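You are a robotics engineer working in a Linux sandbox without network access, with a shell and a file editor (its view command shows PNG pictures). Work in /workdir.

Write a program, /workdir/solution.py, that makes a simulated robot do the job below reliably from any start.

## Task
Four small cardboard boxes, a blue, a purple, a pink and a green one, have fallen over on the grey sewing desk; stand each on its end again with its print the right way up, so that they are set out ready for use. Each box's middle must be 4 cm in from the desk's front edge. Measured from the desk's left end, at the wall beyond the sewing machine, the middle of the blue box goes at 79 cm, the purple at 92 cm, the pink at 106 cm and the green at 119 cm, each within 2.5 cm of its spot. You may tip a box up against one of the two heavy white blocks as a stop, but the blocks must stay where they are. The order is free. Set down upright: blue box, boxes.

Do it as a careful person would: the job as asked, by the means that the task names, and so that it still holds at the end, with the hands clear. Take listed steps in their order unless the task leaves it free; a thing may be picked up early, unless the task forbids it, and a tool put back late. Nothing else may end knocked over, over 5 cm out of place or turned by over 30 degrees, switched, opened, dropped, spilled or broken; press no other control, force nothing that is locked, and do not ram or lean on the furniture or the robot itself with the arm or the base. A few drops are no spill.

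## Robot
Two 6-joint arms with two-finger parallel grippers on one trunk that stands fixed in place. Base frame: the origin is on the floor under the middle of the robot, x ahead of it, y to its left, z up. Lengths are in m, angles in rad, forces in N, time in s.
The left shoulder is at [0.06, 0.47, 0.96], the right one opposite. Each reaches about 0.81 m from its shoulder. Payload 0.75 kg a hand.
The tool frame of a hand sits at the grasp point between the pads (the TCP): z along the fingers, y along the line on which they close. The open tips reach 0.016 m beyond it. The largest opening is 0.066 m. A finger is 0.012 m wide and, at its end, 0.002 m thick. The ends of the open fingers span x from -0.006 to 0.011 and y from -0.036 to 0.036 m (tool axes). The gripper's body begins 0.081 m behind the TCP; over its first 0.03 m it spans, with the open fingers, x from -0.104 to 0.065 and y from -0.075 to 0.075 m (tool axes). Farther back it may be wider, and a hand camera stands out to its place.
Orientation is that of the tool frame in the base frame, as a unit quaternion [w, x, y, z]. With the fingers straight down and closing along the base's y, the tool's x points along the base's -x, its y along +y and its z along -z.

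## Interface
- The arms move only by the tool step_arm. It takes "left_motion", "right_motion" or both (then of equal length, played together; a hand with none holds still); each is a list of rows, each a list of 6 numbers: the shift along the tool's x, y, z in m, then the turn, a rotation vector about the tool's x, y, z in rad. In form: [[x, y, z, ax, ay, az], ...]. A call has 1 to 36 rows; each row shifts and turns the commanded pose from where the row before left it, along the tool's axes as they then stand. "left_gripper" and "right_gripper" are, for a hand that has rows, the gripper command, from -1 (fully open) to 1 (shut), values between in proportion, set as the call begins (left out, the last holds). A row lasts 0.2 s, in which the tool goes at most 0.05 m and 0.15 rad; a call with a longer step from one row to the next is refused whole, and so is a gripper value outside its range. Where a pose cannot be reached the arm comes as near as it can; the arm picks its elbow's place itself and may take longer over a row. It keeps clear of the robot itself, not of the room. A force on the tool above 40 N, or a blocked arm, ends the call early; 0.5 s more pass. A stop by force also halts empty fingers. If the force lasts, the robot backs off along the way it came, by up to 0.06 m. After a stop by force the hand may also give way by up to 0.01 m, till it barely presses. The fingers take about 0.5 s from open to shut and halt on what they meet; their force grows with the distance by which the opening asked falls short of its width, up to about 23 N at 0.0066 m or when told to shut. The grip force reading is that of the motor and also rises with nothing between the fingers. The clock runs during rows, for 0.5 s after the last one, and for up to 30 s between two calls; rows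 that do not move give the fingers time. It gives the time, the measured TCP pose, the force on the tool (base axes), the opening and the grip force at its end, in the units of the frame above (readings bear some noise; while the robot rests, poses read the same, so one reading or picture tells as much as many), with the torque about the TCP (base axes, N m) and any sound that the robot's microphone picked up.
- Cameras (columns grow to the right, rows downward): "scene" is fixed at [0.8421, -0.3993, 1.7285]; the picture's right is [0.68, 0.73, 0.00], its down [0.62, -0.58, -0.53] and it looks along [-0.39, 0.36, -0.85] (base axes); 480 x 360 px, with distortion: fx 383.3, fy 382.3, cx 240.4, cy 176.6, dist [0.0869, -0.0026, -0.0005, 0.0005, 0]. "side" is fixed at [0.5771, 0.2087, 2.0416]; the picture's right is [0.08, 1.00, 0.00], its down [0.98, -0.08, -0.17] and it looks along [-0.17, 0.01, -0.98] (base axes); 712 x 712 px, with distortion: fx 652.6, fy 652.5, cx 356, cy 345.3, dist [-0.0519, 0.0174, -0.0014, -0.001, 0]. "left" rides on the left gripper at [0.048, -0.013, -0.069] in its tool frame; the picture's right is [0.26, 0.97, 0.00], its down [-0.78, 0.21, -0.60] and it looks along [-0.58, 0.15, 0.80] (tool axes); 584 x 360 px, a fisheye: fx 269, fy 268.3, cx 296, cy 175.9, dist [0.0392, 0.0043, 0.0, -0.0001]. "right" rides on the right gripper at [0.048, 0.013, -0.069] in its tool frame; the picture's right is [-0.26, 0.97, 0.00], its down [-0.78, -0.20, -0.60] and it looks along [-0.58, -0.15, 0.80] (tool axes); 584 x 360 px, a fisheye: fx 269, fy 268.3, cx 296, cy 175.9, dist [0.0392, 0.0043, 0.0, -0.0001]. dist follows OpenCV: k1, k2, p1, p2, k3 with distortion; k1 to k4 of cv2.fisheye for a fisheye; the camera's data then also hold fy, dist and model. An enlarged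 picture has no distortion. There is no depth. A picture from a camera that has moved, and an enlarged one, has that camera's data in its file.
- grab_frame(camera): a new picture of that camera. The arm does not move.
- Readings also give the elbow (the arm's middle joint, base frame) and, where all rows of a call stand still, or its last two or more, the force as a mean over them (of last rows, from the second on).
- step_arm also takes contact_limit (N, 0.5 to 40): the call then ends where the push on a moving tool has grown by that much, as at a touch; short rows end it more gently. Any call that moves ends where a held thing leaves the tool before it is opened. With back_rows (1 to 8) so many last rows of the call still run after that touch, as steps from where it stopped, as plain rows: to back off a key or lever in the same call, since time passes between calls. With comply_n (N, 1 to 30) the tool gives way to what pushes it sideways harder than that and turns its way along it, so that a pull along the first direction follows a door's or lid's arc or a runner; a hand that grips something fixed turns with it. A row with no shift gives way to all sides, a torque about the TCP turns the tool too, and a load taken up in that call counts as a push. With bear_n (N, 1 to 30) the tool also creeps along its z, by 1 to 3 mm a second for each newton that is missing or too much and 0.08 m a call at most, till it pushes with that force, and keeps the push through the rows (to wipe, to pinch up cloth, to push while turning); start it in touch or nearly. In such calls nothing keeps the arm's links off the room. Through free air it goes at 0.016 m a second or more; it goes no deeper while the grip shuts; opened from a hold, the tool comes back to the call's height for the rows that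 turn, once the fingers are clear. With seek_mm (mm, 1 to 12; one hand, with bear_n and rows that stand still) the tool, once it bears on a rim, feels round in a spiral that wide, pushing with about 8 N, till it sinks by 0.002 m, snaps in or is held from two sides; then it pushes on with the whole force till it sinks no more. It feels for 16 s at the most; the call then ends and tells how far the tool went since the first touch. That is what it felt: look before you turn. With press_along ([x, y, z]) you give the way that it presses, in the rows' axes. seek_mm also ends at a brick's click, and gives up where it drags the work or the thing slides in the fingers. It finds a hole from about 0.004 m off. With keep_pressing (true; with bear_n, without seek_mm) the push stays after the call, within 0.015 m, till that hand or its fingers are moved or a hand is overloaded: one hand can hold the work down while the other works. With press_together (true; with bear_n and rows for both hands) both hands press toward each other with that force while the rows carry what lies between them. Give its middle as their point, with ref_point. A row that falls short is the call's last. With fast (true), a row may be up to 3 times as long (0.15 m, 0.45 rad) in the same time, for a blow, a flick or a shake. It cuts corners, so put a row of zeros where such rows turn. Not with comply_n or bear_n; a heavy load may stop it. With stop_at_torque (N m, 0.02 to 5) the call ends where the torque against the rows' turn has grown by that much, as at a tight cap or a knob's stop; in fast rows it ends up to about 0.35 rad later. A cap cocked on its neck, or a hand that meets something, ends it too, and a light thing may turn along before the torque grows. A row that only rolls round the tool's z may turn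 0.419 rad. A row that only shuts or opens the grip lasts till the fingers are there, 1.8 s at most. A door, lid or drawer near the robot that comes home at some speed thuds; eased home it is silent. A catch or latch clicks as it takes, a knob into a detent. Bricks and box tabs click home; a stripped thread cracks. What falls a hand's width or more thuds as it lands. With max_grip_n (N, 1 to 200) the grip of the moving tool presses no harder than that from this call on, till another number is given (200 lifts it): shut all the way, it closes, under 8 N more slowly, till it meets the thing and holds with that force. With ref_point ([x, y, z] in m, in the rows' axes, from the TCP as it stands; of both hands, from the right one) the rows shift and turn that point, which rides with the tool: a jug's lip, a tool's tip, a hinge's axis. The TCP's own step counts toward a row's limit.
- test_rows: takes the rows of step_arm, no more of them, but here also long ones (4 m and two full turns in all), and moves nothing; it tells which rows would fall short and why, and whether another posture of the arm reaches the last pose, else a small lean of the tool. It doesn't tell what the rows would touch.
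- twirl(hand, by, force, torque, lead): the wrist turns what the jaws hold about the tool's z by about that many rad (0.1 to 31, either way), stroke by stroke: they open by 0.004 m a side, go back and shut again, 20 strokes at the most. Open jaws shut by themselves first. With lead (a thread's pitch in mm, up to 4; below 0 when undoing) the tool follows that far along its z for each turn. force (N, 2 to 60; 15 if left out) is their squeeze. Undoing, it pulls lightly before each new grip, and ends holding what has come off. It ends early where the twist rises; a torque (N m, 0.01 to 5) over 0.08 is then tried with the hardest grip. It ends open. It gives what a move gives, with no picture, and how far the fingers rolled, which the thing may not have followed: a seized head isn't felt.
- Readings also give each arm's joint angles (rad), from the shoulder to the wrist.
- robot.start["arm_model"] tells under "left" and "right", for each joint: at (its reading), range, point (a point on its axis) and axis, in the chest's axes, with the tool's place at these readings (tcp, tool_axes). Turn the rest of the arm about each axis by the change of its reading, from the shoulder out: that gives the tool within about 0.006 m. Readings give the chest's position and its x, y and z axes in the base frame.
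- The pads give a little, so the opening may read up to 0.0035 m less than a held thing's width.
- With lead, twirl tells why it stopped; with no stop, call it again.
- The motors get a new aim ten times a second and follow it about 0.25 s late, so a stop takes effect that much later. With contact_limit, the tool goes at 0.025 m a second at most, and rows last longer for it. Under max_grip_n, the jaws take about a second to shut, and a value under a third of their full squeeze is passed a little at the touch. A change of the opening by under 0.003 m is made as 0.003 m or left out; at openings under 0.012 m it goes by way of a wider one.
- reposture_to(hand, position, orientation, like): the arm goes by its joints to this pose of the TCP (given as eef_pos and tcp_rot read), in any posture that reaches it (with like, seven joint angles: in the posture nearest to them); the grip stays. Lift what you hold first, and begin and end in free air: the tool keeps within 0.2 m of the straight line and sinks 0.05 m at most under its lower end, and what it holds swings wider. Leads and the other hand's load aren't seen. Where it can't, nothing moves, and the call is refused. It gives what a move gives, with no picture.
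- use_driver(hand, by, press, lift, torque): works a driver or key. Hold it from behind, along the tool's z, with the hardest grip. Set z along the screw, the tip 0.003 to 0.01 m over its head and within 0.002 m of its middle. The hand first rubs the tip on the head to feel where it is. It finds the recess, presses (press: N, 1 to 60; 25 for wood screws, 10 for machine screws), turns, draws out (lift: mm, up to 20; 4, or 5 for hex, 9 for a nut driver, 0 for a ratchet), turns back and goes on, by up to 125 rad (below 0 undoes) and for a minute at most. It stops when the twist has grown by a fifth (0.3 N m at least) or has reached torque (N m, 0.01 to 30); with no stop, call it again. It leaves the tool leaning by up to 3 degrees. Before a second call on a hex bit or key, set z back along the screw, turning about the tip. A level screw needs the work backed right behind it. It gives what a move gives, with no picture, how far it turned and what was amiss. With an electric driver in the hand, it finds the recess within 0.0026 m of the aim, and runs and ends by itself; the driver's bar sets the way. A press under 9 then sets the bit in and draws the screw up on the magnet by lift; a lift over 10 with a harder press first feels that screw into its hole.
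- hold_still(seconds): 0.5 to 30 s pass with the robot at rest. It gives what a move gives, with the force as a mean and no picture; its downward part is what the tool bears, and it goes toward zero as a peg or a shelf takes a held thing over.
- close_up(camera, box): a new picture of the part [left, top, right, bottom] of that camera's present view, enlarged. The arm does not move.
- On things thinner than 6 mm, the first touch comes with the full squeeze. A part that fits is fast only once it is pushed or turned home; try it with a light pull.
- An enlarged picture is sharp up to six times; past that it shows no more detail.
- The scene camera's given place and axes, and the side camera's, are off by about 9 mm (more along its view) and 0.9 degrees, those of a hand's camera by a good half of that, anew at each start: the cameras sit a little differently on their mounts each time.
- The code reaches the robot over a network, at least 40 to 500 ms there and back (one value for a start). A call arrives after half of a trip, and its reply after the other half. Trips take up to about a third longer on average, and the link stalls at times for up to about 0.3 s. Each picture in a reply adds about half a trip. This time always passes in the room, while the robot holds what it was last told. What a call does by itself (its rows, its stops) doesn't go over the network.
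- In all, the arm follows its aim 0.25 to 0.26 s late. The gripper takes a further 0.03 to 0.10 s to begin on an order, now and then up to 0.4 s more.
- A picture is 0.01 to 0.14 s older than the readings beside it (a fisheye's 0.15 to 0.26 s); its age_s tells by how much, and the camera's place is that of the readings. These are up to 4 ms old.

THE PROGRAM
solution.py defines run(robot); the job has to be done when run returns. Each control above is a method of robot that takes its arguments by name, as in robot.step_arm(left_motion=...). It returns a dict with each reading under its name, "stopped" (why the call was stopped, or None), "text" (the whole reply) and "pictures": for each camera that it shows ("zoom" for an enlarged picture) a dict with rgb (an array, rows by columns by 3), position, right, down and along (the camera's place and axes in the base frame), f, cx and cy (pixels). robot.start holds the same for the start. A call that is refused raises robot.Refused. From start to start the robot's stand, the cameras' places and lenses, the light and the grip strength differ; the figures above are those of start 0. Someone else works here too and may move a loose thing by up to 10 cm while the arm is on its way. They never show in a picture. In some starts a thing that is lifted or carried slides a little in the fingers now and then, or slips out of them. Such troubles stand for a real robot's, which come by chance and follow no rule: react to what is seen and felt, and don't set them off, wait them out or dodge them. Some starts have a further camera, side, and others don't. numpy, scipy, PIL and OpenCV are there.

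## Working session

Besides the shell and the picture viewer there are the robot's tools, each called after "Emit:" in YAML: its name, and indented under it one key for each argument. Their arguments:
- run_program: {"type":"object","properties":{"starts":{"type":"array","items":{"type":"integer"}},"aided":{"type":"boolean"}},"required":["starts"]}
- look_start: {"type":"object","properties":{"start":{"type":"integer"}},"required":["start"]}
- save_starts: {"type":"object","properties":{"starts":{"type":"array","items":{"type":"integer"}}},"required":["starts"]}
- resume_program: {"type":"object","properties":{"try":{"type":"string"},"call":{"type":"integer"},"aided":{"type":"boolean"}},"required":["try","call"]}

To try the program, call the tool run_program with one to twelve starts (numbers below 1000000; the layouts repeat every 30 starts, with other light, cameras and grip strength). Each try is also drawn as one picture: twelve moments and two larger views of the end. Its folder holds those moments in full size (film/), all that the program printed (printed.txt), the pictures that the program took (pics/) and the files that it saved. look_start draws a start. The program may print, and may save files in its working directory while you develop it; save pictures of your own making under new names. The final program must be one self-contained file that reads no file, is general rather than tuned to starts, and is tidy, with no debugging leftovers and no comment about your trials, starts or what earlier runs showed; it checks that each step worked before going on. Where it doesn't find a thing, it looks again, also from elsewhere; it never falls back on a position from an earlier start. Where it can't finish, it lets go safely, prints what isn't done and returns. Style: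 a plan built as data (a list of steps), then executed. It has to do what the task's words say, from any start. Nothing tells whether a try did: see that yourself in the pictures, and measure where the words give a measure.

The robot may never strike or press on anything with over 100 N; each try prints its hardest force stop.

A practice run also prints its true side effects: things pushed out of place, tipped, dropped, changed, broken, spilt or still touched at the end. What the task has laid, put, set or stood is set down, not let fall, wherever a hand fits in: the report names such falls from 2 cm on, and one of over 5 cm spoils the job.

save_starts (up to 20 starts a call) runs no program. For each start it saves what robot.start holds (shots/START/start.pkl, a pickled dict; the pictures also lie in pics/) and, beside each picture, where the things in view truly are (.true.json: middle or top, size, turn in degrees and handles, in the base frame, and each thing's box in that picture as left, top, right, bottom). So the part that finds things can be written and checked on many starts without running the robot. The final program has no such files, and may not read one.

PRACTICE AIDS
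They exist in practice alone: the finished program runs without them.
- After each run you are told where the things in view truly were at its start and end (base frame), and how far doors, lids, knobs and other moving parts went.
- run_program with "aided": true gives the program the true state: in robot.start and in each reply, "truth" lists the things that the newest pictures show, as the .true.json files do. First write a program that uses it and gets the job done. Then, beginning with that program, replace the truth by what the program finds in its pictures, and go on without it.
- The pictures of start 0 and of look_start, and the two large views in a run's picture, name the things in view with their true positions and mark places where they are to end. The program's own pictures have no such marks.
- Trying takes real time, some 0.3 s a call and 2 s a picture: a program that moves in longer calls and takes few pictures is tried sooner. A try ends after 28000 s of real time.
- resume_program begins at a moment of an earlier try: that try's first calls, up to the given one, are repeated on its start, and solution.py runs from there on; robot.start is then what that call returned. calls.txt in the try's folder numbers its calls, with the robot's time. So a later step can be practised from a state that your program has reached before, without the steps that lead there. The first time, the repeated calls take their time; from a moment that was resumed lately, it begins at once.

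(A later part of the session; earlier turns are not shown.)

```bash
cd /workdir && ls && wc -l src/*.py && ls runs | tail -20
```

```text
__pycache__
pics
runs
shots
solution.py
src
start0
tools
view
   96 src/a_geometry.py
   89 src/b_print.py
  121 src/c_view.py
  302 src/c_zfit.py
   52 src/d_hand.py
  179 src/e_arm.py
   51 src/f_watch.py
   50 src/g_desk.py
  137 src/h_plan.py
  166 src/i_job.py
  182 src/j_work.py
 1425 total
006_start0
007_start1
007_start2
007_start3
007_start4
007_start5
007_start8
008_start0
009_start1
009_start10
009_start2
009_start3
009_start4
009_start5
009_start6
009_start7
009_start8
009_start9
010_start3
010_start9
```

```bash
cd /workdir && python3 tools/brief.py 10 2>&1 | head -120
```

```text
3 map [-5. -1. -0.] lv -0 edge -5 end -4 [-3 -3 -2  4] 0.013 off 4 127 4 2  |  2.81l30->-60/13 1.52l60->-30/23 1.45l60->-30/23 1.47l60->-30/23 1.50l60->-30/23 1.54l60->-30/23 2.05r40->-50/13 0.72r40->-49/-3 2.37r60->-30/13 1.73l70->-20/23 1.69l70->-20/23 1.71l70->-20/23 1.73l70->-20/23 1.71l70->-20/18 1.70l70->-20/18 1.71l70->-20/18 1.85l70->-20/18 2.03l70->-20/23 2.02l70->-20/23
      [95] TROUBLE in grip the purple box is not in the fingers
      [114] TROUBLE in grip the purple box is not in the fingers
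      [133] TROUBLE in grip the purple box is not in the fingers
      [152] TROUBLE in grip the purple box is not in the fingers
      [171] TROUBLE in grip the purple box is not in the fingers
      [194] fit_held green 0.66 moved [2.3 0.  3.1] -0.1 open 0.0277 F 33.4 err [-5.8  0.   1.4] yaw -113.0 tilt 90 mine 90 hand [-4.4 -1.1  3.3] low 1
      [198] fit_held green 0.82 moved [14.2  0.  -3. ] -0.5 open 0.0281 F 32.2 err [-4.7 -0.3  2.5] yaw 35.0 tilt 90 mine 90 hand [-6.9 -1.5  1.2] low 2
      [239] fit_held pink 0.85 moved [-1.4  0.   4.4] -0.9 open 0.0277 F 32.9 err [-4.9 -0.6  2.5] yaw 96.0 tilt 90 mine 89 hand [-4.7 -2.6  0.5] low 2
      [275] TROUBLE in grip the purple box is not in the fingers
      [294] TROUBLE in grip the purple box is not in the fingers
      [313] TROUBLE in grip the purple box is not in the fingers
      [332] TROUBLE in grip the purple box is not in the fingers
      [351] TROUBLE in grip the purple box is not in the fingers
      [370] TROUBLE in grip the purple box is not in the fingers
9 map [ 3.  3. -2.] lv -2 edge 7 end -8 [-11 -12 -12  -1] 0.009 off 12 15 14 14  |  2.79l30->-60/13 1.96l70->-20/23 2.07r40->-50/13 2.58r60->-30/13
      [19] register left ['blue', 'purple']
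```

```bash
cd /workdir && cat src/a_geometry.py src/b_print.py src/c_view.py
```

```text
"""Stand four fallen boxes upright along the front edge of the sewing desk.

The boxes are found by fitting a model of their shape and print to the cameras' pictures.
Each one is gripped across its thickness with a leaning hand, turned upright in the air
and set down on its spot, which is measured from the desk's front edge and left end.
"""
from contextlib import suppress
from dataclasses import dataclass
from functools import lru_cache, partial
from itertools import product

import cv2
import numpy as np
from scipy import ndimage
from scipy.spatial.transform import Rotation

# The job: distances in m from the desk's left end and from its front edge.
FROM_LEFT_END = {"blue": 0.79, "purple": 0.92, "pink": 1.06, "green": 1.19}
FROM_FRONT_EDGE = 0.04

# A box's frame: x across its width, y through its thickness, z toward the top of its print.
BOX_HALF = np.array([0.070, 0.032, 0.105]) / 2
BLOCK_HALF = np.array([0.060, 0.090, 0.060]) / 2
USUAL_DESK_HEIGHT = 0.72
WORK_AREA = np.array([(0.26, -0.45), (0.74, 0.45)])
UP = np.array([0.0, 0.0, 1.0])


# ---------------------------------------------------------------- poses (4 x 4 matrices)

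def frame(position=(0, 0, 0), turn=(0, 0, 0)):
    """A pose from a position and a rotation vector or matrix."""
    pose = np.eye(4)
    turn = np.asarray(turn, float)
    pose[:3, :3] = turn if turn.ndim == 2 else cv2.Rodrigues(turn)[0]
    pose[:3, 3] = position
    return pose


def inverse(pose):
    return frame(-pose[:3, 3] @ pose[:3, :3], pose[:3, :3].T)


def apply(pose, points):
    return np.asarray(points) @ pose[:3, :3].T + pose[:3, 3]


def rotation_vector(matrix):
    return Rotation.from_matrix(matrix[:3, :3]).as_rotvec()


def nudged(pose, shift=(0, 0, 0), turn=(0, 0, 0)):
    """The pose shifted, and turned about its own origin, along the outer frame's axes."""
    return frame(pose[:3, 3] + shift, frame(turn=turn)[:3, :3] @ pose[:3, :3])


def difference(pose, other):
    """The shift and turn with which nudged() takes other to pose."""
    return pose[:3, 3] - other[:3, 3], rotation_vector(pose[:3, :3] @ other[:3, :3].T)


def unit(vector):
    return vector / np.linalg.norm(vector, axis=-1, keepdims=True)


def spun(angle, lie=np.eye(3)):
    """The orientation lie, turned about the vertical."""
    return frame(turn=(0, 0, angle))[:3, :3] @ lie


# The ways a box can rest: its orientation, and the turn after which it looks the same again.
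LIES = {
    "upright": (np.eye(3), np.pi),
    "upside down": (np.diag([-1.0, 1.0, -1.0]), np.pi),
    "on its side": (frame(turn=(0, -np.pi / 2, 0))[:3, :3], 2 * np.pi),
    "flat": (frame(turn=(np.pi / 2, 0, 0))[:3, :3], 2 * np.pi),
}


def lie_of(box):
    axis = np.argmax(np.abs(box[2, :3]))
    return ("on its side", "flat", "upright" if box[2, 2] > 0 else "upside down")[axis]


def half_height(pose, half=BOX_HALF):
    return np.abs(pose[2, :3]) @ half


def resting(x, y, orientation, level, half=BOX_HALF):
    """The pose of a body that rests on the given level with its middle over (x, y)."""
    return frame((x, y, level + np.abs(orientation[2]) @ half), orientation)


def corners(pose, half=BOX_HALF):
    return apply(pose, np.array(list(np.ndindex(2, 2, 2))) * 2 * half - half)


# ---------------------------------------------------------------- what the boxes look like

def oblong(left, top, right, bottom):
    return [(left, top), (right, top), (right, bottom), (left, bottom)]


def oval(x, y, rx, ry):
    return [(x + rx * np.cos(a), y + ry * np.sin(a)) for a in np.arange(24) * np.pi / 12]


# Hue in degrees and strength of each box's colour against the grey desk.
INKS = {"blue": (218, 0.48), "purple": (266, 0.33), "pink": (346, 0.22), "green": (124, 0.33)}

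# The coloured shapes on the white wide faces, in mm from the print's top left corner.
WIDE_PRINT = {
    "blue": [[(0, 84), (8, 87.5), (17, 88), (26, 86.5), (35, 83), (44, 79.5), (52, 78.5),
              (61, 80.5), (70, 84), (70, 105), (0, 105)], oval(17.5, 69, 6.5, 6.5)],
    "purple": [oblong(0, 0, 12.6, 105),
               [(22, 68), (30, 62.5), (38, 66), (46, 62.5), (55, 68), (52, 73), (47.5, 71),
                (47.5, 86), (29, 86), (29, 71), (25, 73)]],
    "pink": [oval(35, 45, 32, 26.3)],
    "green": [oblong(0, 0, 70, 52.5)],
}
# The ends and narrow faces are coloured; a narrow face has a white label, barcode at the foot.
LABEL = oblong(2.6, 5.2, 29.4, 99.8)
BARCODE = (8, 80, 24, 90)
DOTS_PER_MM = 4


@lru_cache(maxsize=None)
def wrapper(colour):
    """A wide and a narrow face side by side, 1 where they are coloured and 0 where white."""
    def painted(width, shapes):
        face = np.zeros((105 * DOTS_PER_MM, width * DOTS_PER_MM), np.uint8)
        for shape in shapes:
            cv2.fillPoly(face, [np.int32(np.round(np.array(shape) * DOTS_PER_MM))], 1)
        return face
    return np.hstack([painted(70, WIDE_PRINT[colour]), 1 - painted(32, [LABEL])])


def ink_at(colour, points, axis):
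    """Whether the box is coloured at these points of its own frame, on faces across axis."""
    x, y, z = np.moveaxis(points * 1000, -1, 0)
    across = np.where(axis == 1, np.clip(35 - np.sign(y) * x, 0, 69.9), np.clip(86 + y, 70, 101.9))
    down = np.clip(52.5 - z, 0, 104.9)
    dots = wrapper(colour)[np.int32(down * DOTS_PER_MM), np.int32(across * DOTS_PER_MM)]
    return np.where(axis == 2, 1.0, dots)


def on_narrow_face(spots, side):
    across, down = np.transpose(spots) / 1000
    return np.column_stack([np.full_like(down, side * BOX_HALF[0]), across - BOX_HALF[1],
                            BOX_HALF[2] - down])


def on_wide_face(spots, side):
    across, down = np.transpose(spots) / 1000
    return np.column_stack([side * (BOX_HALF[0] - across), np.full_like(down, side * BOX_HALF[1]),
                            BOX_HALF[2] - down])


@lru_cache(maxsize=None)
def outline(colour):
    """Points along the print's borders and the box's edges, their directions, which are print."""
    loops = [place(shape, side) for side in (-1, 1) for place, shapes in
             ((on_narrow_face, [LABEL]), (on_wide_face, WIDE_PRINT[colour])) for shape in shapes]
    lines = [(a, b) for loop in loops for a, b in zip(loop, np.roll(loop, -1, axis=0))
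             if np.isclose(np.abs(a + b) / 2, BOX_HALF).sum() < 2]
    ends = corners(np.eye(4))
    lines += [(a, b) for a in ends for b in ends if (b > a).sum() == 1 and (b >= a).all()]
    points, directions = [], []
    for a, b in lines:
        count = max(1, int(np.linalg.norm(b - a) / 0.003))
        points += [a + (b - a) * (k + 0.5) / count for k in range(count)]
        directions += [unit(b - a)] * count
    points = np.array(points)
    return points, np.array(directions), np.isclose(np.abs(points), BOX_HALF).sum(axis=1) == 1


def cast(origin, rays, pose, half=BOX_HALF):
    """Where rays meet a cuboid: distance (inf for a miss), point in its frame, face's axis."""
    start, way = apply(inverse(pose), origin), rays @ pose[:3, :3] + 1e-12
    near, far = (-np.sign(way) * half - start) / way, (np.sign(way) * half - start) / way
    distance = near.max(axis=-1)
    met = (distance < far.min(axis=-1)) & (distance > 0)
    point = np.clip(start + way * distance[..., None], -half, half)
    return np.where(met, distance, np.inf), point, near.argmax(axis=-1)


# ---------------------------------------------------------------- pictures

def sample(image, pixels):
    return ndimage.map_coordinates(image, [pixels[..., 1], pixels[..., 0]], order=1, mode="nearest")


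def lattice(low, high, step):
    """A grid of (column, row) pixels."""
    return np.dstack(np.meshgrid(*(np.arange(a, b, step, float) for a, b in zip(low, high))))


def blurred(image, sigma):
    return cv2.GaussianBlur(np.float32(image), (0, 0), sigma)


class View:
    """A picture with its lens and its camera's pose: as given, as believed and as last fitted."""

    def __init__(self, picture, source=None):
        axes = np.column_stack([picture[key] for key in ("right", "down", "along")])
        self.given = frame(picture["position"], Rotation.from_matrix(axes).as_matrix())
        self.source = source
        self.place()
        self.focal = np.array([picture["f"], picture.get("fy", picture["f"])])
        self.centre = np.array([picture["cx"], picture["cy"]])
        self.fisheye = picture.get("model") == "fisheye"
        self.bend = np.array(picture.get("dist", (0, 0))[:2])
        rgb = blurred(picture["rgb"], 0.7) + 4
        self.size = np.array(rgb.shape[1::-1])
        self.rgb = rgb / self.colour_cast(rgb)
        self.light, self.pale = self.rgb.mean(axis=2), self.rgb.min(axis=2)
        red, green, blue = np.moveaxis(self.rgb, 2, 0) / (self.light + 8)
        self.chroma = (2 * red - green - blue) / 3 + 1j * (green - blue) / np.sqrt(3)
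        self.hidden = np.zeros(self.light.shape, np.float32)
        self.tints = {}

    def place(self):
        """Take the pose that the camera's calibration now gives."""
        source = self.source
        self.pose = self.believed = source.camera_pose(self, source.offsets) if source else self.given

    @staticmethod
    def colour_cast(rgb):
        """The commonest colour, which is the grey of the desk and the robot."""
        logs = np.log(rgb[::4, ::4].reshape(-1, 3))
        logs = logs[logs.mean(axis=1) > np.log(35)]
        logs -= logs.mean(axis=1, keepdims=True)
        grey = np.zeros(3)
        for spread in (0.2, 0.1, 0.06):
            weights = np.exp(-np.sum((logs - grey) ** 2, axis=1) / spread ** 2) + 1e-9
            grey = weights @ logs / weights.sum()
        return np.float32(np.exp(grey))

    @property
    def eye(self):
        return self.pose[:3, 3]

    def tint(self, colour):
        """For each pixel, how much of a box's colour it has, from 0 to about 1."""
        if colour not in self.tints:
            hue, strength = INKS[colour]
            chroma = self.chroma * np.exp(-1j * np.radians(hue))
            stray = np.maximum(np.abs(chroma.imag) - 0.015 - 0.06 * chroma.real, 0)
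            share = (chroma.real - 2.2 * stray) / strength
            too_strong = np.clip(4 * (chroma.real / strength - 1.3), 0, 1)
            self.tints[colour] = np.float32(np.clip(share, 0, 1) * (1 - too_strong))
        return self.tints[colour]

    def stretch(self, radius):
        return 1 + self.bend[0] * radius ** 2 + self.bend[1] * radius ** 4

    def project(self, points, pose=None):
        local = apply(inverse(self.pose if pose is None else pose), points)
        side = np.linalg.norm(local[..., :2], axis=-1) + 1e-12
        if self.fisheye:
            radius = np.arctan2(side, local[..., 2])
        else:
            radius = side / np.maximum(local[..., 2], 1e-3)
        scale = radius * self.stretch(radius) / side
        return self.centre + self.focal * local[..., :2] * scale[..., None]

    def rays(self, pixels):
        flat = (pixels - self.centre) / self.focal
        bent = radius = np.linalg.norm(flat, axis=-1, keepdims=True) + 1e-12
        for _ in range(4):
            radius = bent / self.stretch(radius)
        angle = radius if self.fisheye else np.arctan(radius)
        local = np.concatenate([flat / bent * np.sin(angle), np.cos(angle)], axis=-1)
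        return local @ self.pose[:3, :3].T

    def on_level(self, pixels, level):
        """The points at the given height that these pixels show."""
        rays = self.rays(pixels)
        return self.eye + rays * (level - self.eye[2]) / np.minimum(rays[..., 2:], -1e-6)

    def shows(self, pixels):
        inside = ((pixels > 2) & (pixels < self.size - 3)).all(axis=-1)
        return inside & (sample(self.hidden, pixels) < 0.5)

    def hide(self, points, pose=None):
        """Leave out the part of the picture that these points span."""
        hull = cv2.convexHull(np.int32(np.clip(self.project(points, pose), -9999, 9999)))
        cv2.fillConvexPoly(self.hidden, hull, 1)
        cv2.polylines(self.hidden, [hull], True, 1, 7)

    def pixel_size(self, point):
        return np.linalg.norm(point - self.eye) / self.focal[0]

    def cover(self, rays, bodies):
        """The distance along each ray to the nearest of these (pose, half size) bodies."""
        distances = [cast(self.eye, rays, pose, half)[0] for pose, half in bodies]
        return np.min(distances + [np.full(rays.shape[:-1], np.inf)], axis=0)

    def draw(self, pixels, colour, box, others=()):
        """At these pixels: where the box would be seen, coloured, and hidden by others."""
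        rays = self.rays(pixels)
        distance, point, axis = cast(self.eye, rays, box)
        cover = self.cover(rays, others)
        seen = distance < cover
        return seen, seen * ink_at(colour, point, axis), cover < distance
```

```bash
cd /workdir && cat src/c_zfit.py src/d_hand.py
```

```text
# ---------------------------------------------------------------- fitting boxes to pictures

@dataclass
class Borders:
    """Points of a box's outline, with their normals and the pixels found for them in a view."""
    view: View
    colour: str
    points: np.ndarray
    normals: np.ndarray
    found: np.ndarray
    expected: int

    def misses(self, camera, box):
        pixels = self.view.project(apply(box, self.points), camera)
        return np.sum(self.normals * (pixels - self.found), axis=1)

    def share_met(self, box):
        near = 1.2 + 0.0005 / self.view.pixel_size(box[:3, 3])
        return np.sum(np.abs(self.misses(self.view.pose, box)) < near) / max(self.expected, 25)


def bodies_of(boxes, but=None):
    return [(box, BOX_HALF) for colour, box in boxes.items() if colour != but]


def find_borders(view, colour, box, others, reach):
    """Pair the box's outline with colour borders in the picture, up to reach pixels away."""
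    points, directions, printed = outline(colour)
    world = apply(box, points)
    pixels = view.project(world)
    along = unit(view.project(apply(box, points + 1e-4 * directions)) - pixels + 1e-9)
    normals = along[:, ::-1] * (1, -1)
    sides = view.draw(np.array([pixels - normals, pixels + normals]), colour, box, others)[1]
    normals *= (sides[1] - sides[0])[:, None]
    away = np.linalg.norm(world - view.eye, axis=1)
    clear = view.cover(unit(world - view.eye), [(box, BOX_HALF * 0.998), *others]) > away
    keep = (sides[0] != sides[1]) & clear & view.shows(pixels)
    points, normals, pixels = points[keep], normals[keep], pixels[keep]
    steps = np.arange(-reach - 1.0, reach + 1.1, 0.5)
    across = pixels[:, None] + steps[:, None] * normals[:, None]
    tint, pale = sample(view.tint(colour), across), sample(view.pale, across)
    darkening = (pale[:, :-4] - pale[:, 4:]) / (pale.max(axis=1, keepdims=True) + 10)
    tinted = np.clip(5 * ndimage.maximum_filter1d(tint, 7, axis=1)[:, 4:], 0, 1)
    rise = np.where(printed[keep, None], darkening * tinted, tint[:, 4:] - tint[:, :-4])
    steps = steps[2:-2]
    best = np.argmax(rise * np.exp(-0.5 * (steps / reach) ** 2), axis=1)
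    peak = rise[np.arange(len(best)), best]
    weights = np.maximum(rise - 0.6 * peak[:, None], 0) * (np.abs(steps - steps[best, None]) < 1.6)
    found = pixels + normals * (weights @ steps / (weights.sum(axis=1) + 1e-9))[:, None]
    good = (peak > 0.09) & view.shows(found)
    return Borders(view, colour, points[good], normals[good], found[good], len(good))


class Fit:
    """A few unknowns, adjusted till the boxes' outlines fall on their borders in the pictures.

    spreads lists the unknowns' likely sizes, as arrays; scene takes the unknowns in that form
    and gives a camera pose for each view and a pose for each box.
    """

    def __init__(self, scene, *spreads):
        self.scene, self.spreads = scene, [np.array(spread, float) for spread in spreads]
        self.cuts = np.cumsum([spread.size for spread in self.spreads])
        self.numbers = np.zeros(self.cuts[-1])

    def unknowns(self, step=0):
        return [part.reshape(spread.shape) * spread for part, spread in
                zip(np.split(self.numbers + step, self.cuts[:-1]), self.spreads)]

    def result(self):
        """Give the views their fitted poses, and return the boxes."""
        cameras, boxes = self.scene(*self.unknowns())
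        for view, camera in cameras.items():
            view.pose = camera
        return boxes

    def improve(self, borders, scale):
        """One Gauss-Newton step, which heeds misses of more than scale pixels less and less."""
        def misses(step):
            cameras, boxes = self.scene(*self.unknowns(step))
            return np.concatenate([border.misses(cameras[border.view], boxes[border.colour])
                                   for border in borders])

        each = np.eye(len(self.numbers))
        miss = misses(0)
        slopes = np.column_stack([(misses(1e-3 * one) - miss) * 1e3 for one in each])
        step = np.zeros(len(each))
        for width in np.maximum(scale / np.array([1, 2, 4, 4]), 0.7):
            weights = 1 / (1 + ((miss + slopes @ step) / width) ** 2) / (1.5 + scale / 2) ** 2
            step = -np.linalg.solve(slopes.T @ (slopes * weights[:, None]) + each,
                                    slopes.T @ (miss * weights) + self.numbers)
        self.numbers = self.numbers + step

    def align(self, views, reaches, fixed=()):
        """Find borders and improve by turns, within fewer pixels each time; give the boxes."""
        for reach in reaches:
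            boxes = self.result()
            self.improve([find_borders(view, colour, box, bodies_of(boxes, colour) + list(fixed), reach)
                          for view in views for colour, box in boxes.items()], reach)
        return self.result()


def aim_roughly(view, boxes, limit):
    """The camera turned by up to limit (rad) so that the boxes' colours fall where they are seen."""
    pixels = lattice((0, 0), view.size, 4)
    tilts, rolls = (np.linspace(-most, most, 2 * int(most * radius / 7) + 3)
                    for most, radius in ((limit, view.focal[0]), (limit / 2, 150)))
    turns = np.array([(a, b, c) for a in tilts for b in tilts for c in rolls])
    turns = Rotation.from_rotvec(turns @ view.pose[:3, :3].T).as_matrix()
    scores = np.zeros(len(turns))
    for colour, box in boxes.items():
        ink = view.draw(pixels, colour, box, bodies_of(boxes, colour))[1]
        weights = (blurred(ink, 0.7) - 0.8 * blurred(ink, 3)).ravel()
        chosen = np.flatnonzero(np.abs(weights) > 0.04)
        stride = len(chosen) // 300 + 1
        chosen = chosen[::stride]
        moved = view.project(view.eye + view.rays(pixels.reshape(-1, 2)[chosen]) @ turns)
        tint = np.pad(blurred(view.tint(colour) * (1 - view.hidden), 2.5), 1)
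        spots = np.int32(np.clip(moved + 1.5, 0, view.size + 1))
        scores += stride * tint[spots[..., 1], spots[..., 0]] @ weights[chosen]
    return frame(view.eye, turns[np.argmax(scores)] @ view.pose[:3, :3])


def register(view, boxes, limit):
    """Fit a camera's pose to known boxes; give the borders of those that are met well."""
    camera = aim_roughly(view, boxes, limit)
    fit = Fit(lambda change: ({view: nudged(camera, *change)}, boxes), [[0.025] * 3, [0.06] * 3])
    fit.align([view], (14, 10, 7, 5, 3, 2))
    borders = [find_borders(view, colour, box, bodies_of(boxes, colour), 2)
               for colour, box in boxes.items()]
    return [border for border in borders if border.share_met(boxes[border.colour]) > 0.6]


def slid(box, x, y, angle):
    return nudged(box, (x, y, 0), (0, 0, angle))


def refine(views, colour, box, others):
    """Fit a resting box's place and heading, letting each camera be a little off."""
    def scene(change, wobbles):
        return ({view: nudged(view.believed, *wobble) for view, wobble in zip(views, wobbles)},
                {colour: slid(box, *change)})
    fit = Fit(scene, [0.015, 0.015, 0.25], [view.source.wobble for view in views])
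    return fit.align(views, (8, 6, 4, 3, 2), others)[colour]


def overlap(view, colour, box, others, step=0.001):
    """How well the box's colour matches the picture, up to 1, and how much of it is in view."""
    ends, scale = view.project(corners(box)), view.pixel_size(box[:3, 3])
    low, high = np.clip([ends.min(axis=0) - 0.01 / scale, ends.max(axis=0) + 0.01 / scale], -200, 900)
    pixels = lattice(low, high + 1, max(step / scale, 1))
    seen, ink, covered = view.draw(pixels, colour, box, others)
    shown = view.shows(pixels)
    ink, tint = (blurred(image * shown, 1) for image in (ink, sample(view.tint(colour), pixels)))
    match = np.sum(ink * tint) / np.sqrt(np.sum(ink ** 2) * np.sum(tint ** 2) + 100)
    return match, np.sum(seen & shown) / (np.sum(seen | covered) + 1)


def barcode_darkness(view, box, others):
    """How much darker the label is at the barcode than at the same place near the other end."""
    side = np.sign((view.eye - box[:3, 3]) @ box[:3, 0])
    foot = on_narrow_face(lattice(BARCODE[:2], BARCODE[2:], 1).reshape(-1, 2), side)
    points = apply(box, [foot, foot * (1, 1, -1)])
    rays, pixels = unit(points - view.eye), view.project(points)
    open_to_view = view.cover(rays, others) > np.linalg.norm(points - view.eye, axis=-1)
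    if not (open_to_view & view.shows(pixels)).all() or abs(rays[0, 0] @ box[:3, 0]) < 0.3:
        return 0.0
    at_foot, at_top = sample(view.light, pixels).mean(axis=1)
    return np.clip(np.log(at_top / at_foot), -0.2, 0.2)


def judge(views, colour, box, others):
    """How well the pictures bear out a box in this pose, from 0 to about 1."""
    total, weight = 0.0, 0.05
    for view in views:
        match, share = overlap(view, colour, box, others)
        met = find_borders(view, colour, box, others, 3).share_met(box)
        total += share * ((match + met) / 2 + 0.25 * barcode_darkness(view, box, others))
        weight += share
    return total / weight


def area_points(level):
    grid = lattice(*WORK_AREA, 0.002)
    return np.dstack([grid, np.full(grid.shape[:2], level)])


def blobs(view, signal, level, count):
    """The points over the work area where a signal in the picture is densest."""
    points = area_points(level)
    pixels = view.project(points)
    density = blurred(sample(signal, pixels) * view.shows(pixels), 12)
    peaks = (density == ndimage.maximum_filter(density, 41)) & (density > 0.01)
    return points[peaks][np.argsort(-density[peaks])[:count]]


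def match_turns(view, signal, spot, level, lie, period, half, paint):
    """Headings and places near the spot at which a painted cuboid matches a signal best."""
    step, middle = 0.00125 / view.pixel_size(spot), view.project(spot)
    pixels = middle + step * lattice((-112, -112), (112, 112), 1)
    image = cv2.pyrDown(np.float32(sample(signal, pixels) * view.shows(pixels)))
    rays, found = view.rays(pixels[48:-48, 48:-48]), []
    for heading in np.arange(0, period - 0.01, np.pi / 12):
        pose = resting(*spot[:2], spun(heading, lie), level, half)
        distance, point, axis = cast(view.eye, rays, pose, half)
        template = cv2.pyrDown(np.float32(np.isfinite(distance) * paint(point, axis)))
        _, best, _, place = cv2.minMaxLoc(cv2.matchTemplate(image, template, cv2.TM_CCORR))
        pixel = view.project(pose[:3, 3]) + step * (2 * np.array(place) - 48)
        pose[:3, 3] = view.on_level(pixel, pose[2, 3])
        found.append((best / np.sqrt(np.sum(template ** 2) + 1), pose))
    return [here for here, before, after in zip(found, found[-1:] + found, found[1:] + found)
            if here[0] >= max(before[0], after[0])]


def end_for_end(box):
    """The same block of space with the print's top and foot exchanged."""
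    return box @ frame(turn=(np.pi, 0, 0) if lie_of(box) == "on its side" else (0, np.pi, 0))


def best_of(views, colour, guesses, others, trust=0.0):
    """The score and pose of the best of these guesses, each refined and also tried end for end."""
    results = [(0.0, None)]
    for guess in guesses if views else []:
        for box, doubt in ((guess, 0.0), (end_for_end(guess), trust)):
            box = refine(views, colour, box, others)
            results.append((judge(views, colour, box, others) - doubt, box))
    return max(results, key=lambda result: result[0])


def guesses_near(view, colour, spot, level):
    """Scores and poses of the box near this spot, in whatever way it rests, the best first."""
    view.pose = view.believed
    found = [guess for lie, period in LIES.values() for guess in match_turns(
        view, view.tint(colour), spot, level, lie, period, BOX_HALF, partial(ink_at, colour))]
    return sorted(found, key=lambda guess: -guess[0])


def likely_spots(views, colour, level):
    """Places in the work area that look like this box, the likeliest first."""
    found = [guesses_near(view, colour, spot, level)[0] for view in views
             for spot in blobs(view, view.tint(colour), level + 0.04, 6)]
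    spots = []
    for _, box in sorted(found, key=lambda guess: -guess[0]):
        if all(np.linalg.norm(box[:3, 3] - spot) > 0.04 for spot in spots):
            spots.append(box[:3, 3])
    return spots


def search(views, colour, spot, level, others):
    guesses = [box for view in views for _, box in guesses_near(view, colour, spot, level)[:4]]
    return best_of(views, colour, guesses, others)


def slipped(grip, x, z, angle):
    return nudged(grip, (x, 0, z), (0, angle, 0))


def likeliest_grip(views, colour, tool, grip):
    """Of all the ways in which a held box may have slipped, the one that matches best."""
    samples = []
    for view in views:
        pixels = lattice((0, 0), view.size, view.size.max() / 60)
        pixels, view.pose = pixels[view.shows(pixels)], view.believed
        samples.append((view.eye, view.rays(pixels), sample(view.tint(colour), pixels)))

    def match(grip):
        total = 0.0
        for eye, rays, tint in samples:
            distance, point, axis = cast(eye, rays, tool @ inverse(grip))
            ink = np.isfinite(distance) * ink_at(colour, point, axis)
            total += ink @ tint / np.sqrt(ink.sum() * (tint @ tint) + 100)
        return total

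    for count, scale in ((3, 1), (1, 0.5), (1, 0.25)):
        slips = (np.array(list(np.ndindex(*[2 * count + 1] * 3))) - count) * (0.01, 0.01, 0.3) * scale
        grip = max((slipped(grip, *slip) for slip in slips), key=match)
    return grip


def fit_held(hand_view, room_views, colour, grip, others):
    """The score, the grip (the tool's pose in the box's frame) and the pose of a held box."""
    views, mount = [hand_view, *room_views], hand_view.source.mount
    tool = hand_view.believed @ inverse(mount)

    def scene(start, slip, hand_error, wobble):
        hand = nudged(tool, *hand_error)
        cameras = {view: view.believed for view in room_views}
        cameras[hand_view] = nudged(hand @ mount, *wobble)
        return cameras, {colour: hand @ inverse(slipped(start, *slip))}

    def fitted(start):
        fit = Fit(partial(scene, start), [0.004, 0.004, 0.04], [[0.003] * 3, [0.012] * 3],
                  [[0.0015] * 3, [0.01] * 3])
        box = fit.align(views, (20, 14, 10, 6, 4, 3), others)[colour]
        score = min(judge(some, colour, box, others) for some in (views, [hand_view]))
        return score, slipped(start, *fit.unknowns()[0]), box

    result = fitted(grip)
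    if result[0] < 0.85:
        result = max(result, fitted(likeliest_grip(views, colour, tool, grip)), key=lambda result: result[0])
    return result

# ---------------------------------------------------------------- the hand's shape

FINGERTIP = 0.016
# The rail, the camera, the bracket and the wrist: lowest and highest corner in the tool frame.
HAND_BODY = np.array([[(-0.025, -0.077, -0.098), (0.025, 0.077, -0.074)],
                      [(0.030, -0.028, -0.100), (0.065, 0.028, -0.066)],
                      [(-0.118, -0.027, -0.137), (-0.025, 0.027, -0.097)],
                      [(-0.037, -0.037, -0.240), (0.037, 0.037, -0.098)]])


def finger(opening, side, backs):
    """Corners of a tapering finger in the tool frame, four at each distance from its tip."""
    return np.array([(x, side * (opening / 2 + y), FINGERTIP - back) for back in backs
                     for x in (-0.004 - 0.36 * back, 0.006 + 0.2 * back)
                     for y in (0.1 * back, min(0.0018 + 0.45 * back, 0.034))])


@lru_cache(maxsize=None)
def hand_parts(opening):
    """The hand as convex parts of eight corners each; a finger's pieces count at mean thickness."""
    cuts = (0, 0.014, 0.028, 0.042, 0.056, 0.09)
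    fingers = [finger(opening - 0.006, side, backs) for side in (-1, 1) for backs in zip(cuts, cuts[1:])]
    return np.array(fingers + [corners(frame((low + high) / 2), (high - low) / 2 + 0.003)
                               for low, high in HAND_BODY])


def fit_mount(view, mount, opening):
    """Shift the camera's mount till the fingers' outline lies on their dark shape in the picture.

    Gives the camera's pose in the tool frame and how sharply the outline is met, up to 1.
    """
    points, normals = [], []
    for side in (-1, 1):
        ends = finger(opening, side, (0, 0.04))
        local = apply(inverse(mount), ends)
        hull = cv2.convexHull(np.float32(local[:, :2] / local[:, 2:]), returnPoints=False).ravel()
        for a, b in zip(hull, np.roll(hull, -1)):
            if min(a, b) < 4:
                count = 14 if max(a, b) >= 4 else 8 if abs(a - b) > 1 else 2
                line = np.linspace(ends[a], ends[b], 2 * count + 1)
                pixels = view.project(line, mount)
                points.extend(line[1::2])
                normals.extend(unit(pixels[2::2] - pixels[:-2:2])[:, ::-1] * (1, -1))
    light, shift = np.log(view.light + 5), np.zeros(3)
    for step, count, width in ((0.002, 6, 4), (0.0007, 3, 2), (0.0002, 3, 1)):
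        shifts = shift + step * (np.array(list(np.ndindex(*[2 * count + 1] * 3))) - count)
        pixels, across = view.project(points - shifts[:, None], mount), width * np.array(normals)
        rise = sample(light, pixels + across) - sample(light, pixels - across)
        scores = np.tanh(4 * rise).mean(axis=1)
        shift = shifts[np.argmax(scores)]
    return nudged(mount, shift), scores.max()
```

```bash
cd /workdir && cat src/e_arm.py src/f_watch.py src/g_desk.py
```

```text
# ---------------------------------------------------------------- the arms

def about(axis, angles):
    """Rotation matrices about x, y or z (0, 1, 2), for any array of angles."""
    cross, angles = np.cross(np.eye(3), np.eye(3)[axis]), np.asarray(angles)[..., None, None]
    return np.eye(3) + np.sin(angles) * cross + (1 - np.cos(angles)) * (cross @ cross)


def hand_axes(lean=0.0, heading=0.0):
    """Fingers down and closing along y, tipped forward by lean, then turned to heading (degrees)."""
    return about(2, np.radians(heading)) @ about(1, np.radians(180 - lean))


class Linkage:
    """An arm as three links. Its angles: swing, shoulder, elbow, roll, wrist bend and spin."""
    least = np.array([-3.0, -1.5, 0.3, -2.95, 0.3, -2.95])
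    most = np.array([3.0, 1.35, 2.6, 2.95, 2.12, 2.95])

    def __init__(self, model, chest):
        self.shoulder, elbow, wrist, tip = np.array(
            [model["point"][1], model["point"][3], model["point"][5], model["tcp"]]) + chest
        self.upper, self.fore, self.hand = np.linalg.norm(
            [elbow - self.shoulder, wrist - elbow, tip - wrist], axis=1)

    def angles(self, tools):
        wrist = tools[..., :3, 3] - self.hand * tools[..., :3, 2] - self.shoulder
        x, y, z = np.moveaxis(wrist, -1, 0)
        spread = (x * x + y * y + z * z - self.upper ** 2 - self.fore ** 2) / (2 * self.upper * self.fore)
        swing, elbow = np.arctan2(y, x), np.arccos(np.clip(spread, -1, 0.98))
        shoulder = np.arctan2(np.hypot(x, y), z) - np.arctan2(
            self.fore * np.sin(elbow), self.upper + self.fore * np.cos(elbow))
        rest = about(1, -shoulder - elbow) @ about(2, -swing) @ tools[..., :3, :3]
        return np.stack([swing, shoulder, elbow, np.arctan2(rest[..., 1, 2], rest[..., 0, 2]),
                         np.arccos(np.clip(rest[..., 2, 2], -1, 1)),
                         np.arctan2(rest[..., 2, 1], -rest[..., 2, 0])], axis=-1)

    def slack(self, tools):
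        """How far (rad) the arm stays from its joints' ends and from being straight."""
        angles = self.angles(tools)
        return np.minimum(angles - self.least, self.most - angles).min(axis=-1)

    def tool(self, angles):
        swing, shoulder, elbow, roll, bend, spin = angles
        upper = about(2, swing) @ about(1, shoulder)
        fore = upper @ about(1, elbow)
        hand = fore @ about(2, roll) @ about(1, bend) @ about(2, spin)
        return frame(self.shoulder + self.upper * upper[:, 2] + self.fore * fore[:, 2]
                     + self.hand * hand[:, 2], hand)


WIDEST = 0.066
# How far (degrees) each joint trails its command by sag and by friction; and the more so per m of reach.
TRAIL = np.array([[0, 0, -0.3, 0, 0, 0], [0.1, 0, 0.32, 0.14, 0.2, 0.14]])
TRAIL_PER_M = np.array([[0, -2.9, 0, 0, 0, 0], [0, 2.35, 0, 0, 0, 0]])


class Trouble(Exception):
    """A step did not work out."""


class Stuck(Exception):
    """There is nothing to be done about a box as things stand."""


def between(start, end, step, turn):
    """Poses from just after start to end, at most step (m) and turn (rad) apart."""
    shift, twist = difference(end, start)
    count = int(max(np.linalg.norm(shift) / step, np.linalg.norm(twist) / turn)) + 1
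    return [nudged(start, shift * k / count, twist * k / count) for k in range(1, count + 1)]


class Arm:
    """Moves one arm to true poses, allowing for its joints' offsets, sag and friction."""
    doubt = np.radians([1.2, 0.9, 1.3, 3.0, 1.8, 3.0])
    wobble = [[0.0015] * 3, [0.007] * 3]

    def __init__(self, robot, side):
        self.robot, self.side, self.reply = robot, side, robot.start
        self.outward = 1 if side == "left" else -1
        self.linkage = Linkage(robot.start["arm_model"][side], robot.start["chest position"])
        self.given_mount = inverse(self.reading()) @ View(robot.start["pictures"][side]).given
        self.mount, self.mount_score = self.given_mount, 0.0
        self.offsets, self.trim, self.drag = np.zeros((3, 6))
        self.aim = self.pose
        self.told = self.command_for(self.aim)

    def reading(self):
        turn = Rotation.from_quat(np.roll(self.reply[self.side + "_tcp_rot"], -1))
        return frame(self.reply[self.side + "_eef_pos"], turn.as_matrix())

    def true_pose(self, reading, offsets):
        return self.linkage.tool(self.linkage.angles(reading) + offsets)

    @property
    def pose(self):
        return self.true_pose(self.reading(), self.offsets)

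    @property
    def opening(self):
        return self.reply[self.side + "_opening"]

    def command_for(self, pose):
        reach = np.linalg.norm((apply(pose, (0, 0, -0.1)) - self.linkage.shoulder)[:2])
        sag, friction = np.radians(TRAIL + reach * TRAIL_PER_M)
        return self.linkage.tool(self.linkage.angles(pose) - self.offsets + self.trim + sag + friction * self.drag)

    def play(self, rows, **options):
        for first in range(0, len(rows), 36):
            motion = {self.side + "_motion": np.array(rows[first:first + 36]).tolist()}
            self.reply = self.robot.step_arm(**motion, **options)
            if self.reply["stopped"]:
                self.told, self.aim = self.reading(), self.pose
                self.trim, self.drag = np.zeros((2, 6))
                raise Trouble(f"the {self.side} arm was stopped: {self.reply['stopped']}")

    def move(self, *poses, step=0.02, turn=0.09, learn=0.5):
        """Go through these poses, and allow for a share of the last one's miss from then on."""
        rows, angles = [], self.linkage.angles
        for pose in poses:
            for aim in between(self.aim, pose, step, turn):
                self.drag = np.clip(self.drag + (angles(aim) - angles(self.aim)) / 0.002, -1, 1)
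                self.aim = aim
                for told in between(self.told, self.command_for(aim), 0.045, 0.14):
                    change = inverse(self.told) @ told
                    rows.append([*change[:3, 3], *rotation_vector(change)])
                    self.told = told
        self.play(rows + [[0.0] * 6])
        if learn:
            miss = angles(self.aim) - angles(self.pose)
            self.trim = np.clip(self.trim + learn * miss, -0.04, 0.04)
            self.drag = np.where(np.abs(miss) > 0.004, np.sign(miss), self.drag)
        return difference(self.aim, self.pose)

    def travel(self, pose, height):
        """Go up to at least this height, swing over the pose by the joints, and come down to it."""
        start, end = (nudged(end, max(height - end[2, 3], 0) * UP) for end in (self.aim, pose))
        angles = np.clip(self.linkage.angles(np.array([start, end])), Linkage.least, Linkage.most)
        steps = np.linspace(*angles, int(np.abs(angles[1] - angles[0]).max() / 0.08) + 2)
        self.move(*map(self.linkage.tool, steps), pose, step=0.035, turn=0.13)

    def settle(self, pose, within=0.002, **pace):
        """Go to the pose, and correct till the tool is there."""
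        for _ in range(4):
            shift, turn = self.move(pose, learn=0.8, **pace)
            if np.linalg.norm(shift) < within and np.linalg.norm(turn) < 10 * within:
                break

    def set_fingers(self, opening, force=200):
        command = {self.side + "_gripper": float(np.clip(1 - 2 * opening / WIDEST, -1, 1))}
        self.play([[0.0] * 6] * 5, max_grip_n=force, **command)

    def camera_pose(self, view, offsets):
        return self.true_pose(view.given @ inverse(self.given_mount), offsets) @ self.mount

    def look(self, empty=True):
        """A view from the hand's camera. Empty fingers also show how the camera is mounted."""
        view = View(self.robot.grab_frame(camera=self.side)["pictures"][self.side], self)
        if empty:
            mount, score = fit_mount(view, self.given_mount, self.opening)
            if score > self.mount_score:
                self.mount, self.mount_score = mount, score
                view.place()
        for side in (-1, 1):
            view.hide(finger(self.opening, side, np.linspace(0, 0.07, 12)), self.mount)
        return view

    def viewpoint(self, target, distance, lean, heading):
        """The tool pose from which the camera sees the target clear of the fingers."""
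        axes = hand_axes(lean, heading)
        return frame(target - axes @ apply(self.mount, distance * unit(np.array([0, -0.36, 1]))), axes)

    def shape(self):
        """The whole arm as it stands, as sets of points that span its convex parts."""
        pose, cube = self.pose, corners(np.eye(4), np.full(3, 0.04))
        joints = [self.linkage.shoulder, self.reply[self.side + "_elbow"],
                  apply(pose, (0, 0, -self.linkage.hand))]
        return ([np.concatenate([cube + a, cube + b]) for a, b in zip(joints, joints[1:])]
                + list(apply(pose, hand_parts(round(self.opening, 3)))))

class FixedCamera:
    """A camera in the room, with a correction (shift, turn) to its given pose."""
    wobble = [[0.001] * 3, [0.001] * 3]
    doubt = [[0.009] * 3, [0.012] * 3]

    def __init__(self, robot, name):
        self.robot, self.name = robot, name
        self.offsets = np.zeros((2, 3))
        self.whole = View(robot.start["pictures"][name])

    def camera_pose(self, view, offsets):
        return nudged(view.given, *offsets)

    def look(self, points, arms):
        """A close-up that takes in these points, less the arms; None if they are out of sight."""
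        pixels = self.whole.project(points, self.camera_pose(self.whole, self.offsets))
        low, high = np.int32(np.clip([pixels.min(axis=0), pixels.max(axis=0)], 0, self.whole.size))
        if min(high - low) < 20:
            return None
        reply = self.robot.close_up(camera=self.name, box=[*low.tolist(), *high.tolist()])
        view = View(reply["pictures"]["zoom"], self)
        for arm in arms:
            for part in arm.shape():
                view.hide(part)
        return view


def calibrate(borders, boxes):
    """Fit the cameras' poses, the joints' offsets and the boxes to all views at once.

    Sets the offsets, and gives the boxes and how much higher they are than was thought.
    """
    views = list(dict.fromkeys(border.view for border in borders))
    sources = list(dict.fromkeys(view.source for view in views))

    def scene(rise, slides, wobbles, *offsets):
        offsets = dict(zip(sources, offsets))
        cameras = {view: nudged(view.source.camera_pose(view, offsets[view.source]), *wobble)
                   for view, wobble in zip(views, wobbles)}
        return cameras, {colour: nudged(slid(box, *slide), rise * UP)
                         for (colour, box), slide in zip(boxes.items(), slides)}

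    fit = Fit(scene, 0.02, [[0.05, 0.05, 0.1]] * len(boxes), [view.source.wobble for view in views],
              *[source.doubt for source in sources])
    for scale in (200, 30, 8, 3):
        fit.improve(borders, scale)
    rise, _, _, *offsets = fit.unknowns()
    for source, offset in zip(sources, offsets):
        source.offsets = offset
    return fit.result(), float(rise)

# ---------------------------------------------------------------- the desk and the blocks

# The desk's grey gives way to the floor's red in front and to the wall's green on the left.
FLOOR_HUE, WALL_HUE = 20, 170
DESK_BEVEL = 0.007


def desk_border(view, hue, middle, outward, reach, length):
    """The straight line within reach of middle beyond which the picture has more of a hue.

    Gives how clear it is, how far outward it lies, and its slant.
    """
    out, along = np.arange(-reach, reach, 0.001), np.arange(-length, length, 0.003)
    signal = np.clip((view.chroma * np.exp(-1j * np.radians(hue))).real, -0.1, 0.1)
    steps = np.arange(-25, 26)
    fade = np.exp(-np.abs(steps) / 10) / 8.7
    lines = []
    for slant in np.linspace(-0.05, 0.05, 11):
        pixels = view.project(middle + np.multiply.outer(out[:, None] + slant * along, outward)
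                              + np.multiply.outer(along, np.cross(outward, UP)))
        shown = ndimage.minimum_filter1d(view.shows(pixels), len(steps), axis=0)
        rise = ndimage.correlate1d(sample(signal, pixels), fade * np.sign(steps), axis=0)
        rise = np.sum(rise * shown, axis=1) / (shown.sum(axis=1) + len(along) / 4)
        lines.append((rise.max(), out[np.argmax(rise)] + DESK_BEVEL, slant))
    return max(lines)


def whiteness(view, level, boxes):
    """How much paler each pixel is than its surroundings, leaving out the boxes."""
    rays = view.rays(lattice((0, 0), view.size, 2))
    boxed = np.isfinite(view.cover(rays, [(box, BOX_HALF + 0.004) for box in boxes.values()]))
    free = 1 - cv2.resize(np.float32(boxed), tuple(view.size))
    pale, sigma = np.log(view.pale), 0.03 / view.pixel_size(np.append(WORK_AREA.mean(axis=0), level))
    around = blurred(pale * free, sigma) / (blurred(free, sigma) + 1e-3)
    return free * np.minimum(np.tanh(3 * (pale - around)), 1.5 - 10 * np.abs(view.chroma)).clip(-1)


def find_blocks(views, level, boxes, places):
    """The two white blocks, as far as these views show them near any of these places."""
    found, blocks = [], []
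    for view in views:
        white = whiteness(view, level, boxes)
        for spot in blobs(view, white.clip(0), level + 0.05, 8):
            if np.linalg.norm(places - spot, axis=1).min() < 0.17:
                found += match_turns(view, white, spot, level, np.eye(3), np.pi, BLOCK_HALF, lambda *_: 1)
    for score, block in sorted(found, key=lambda guess: -guess[0]):
        if score > 10 and all(np.linalg.norm(block[:3, 3] - other[:3, 3]) > 0.08 for other in blocks):
            blocks.append(block)
    return blocks[:2]
```

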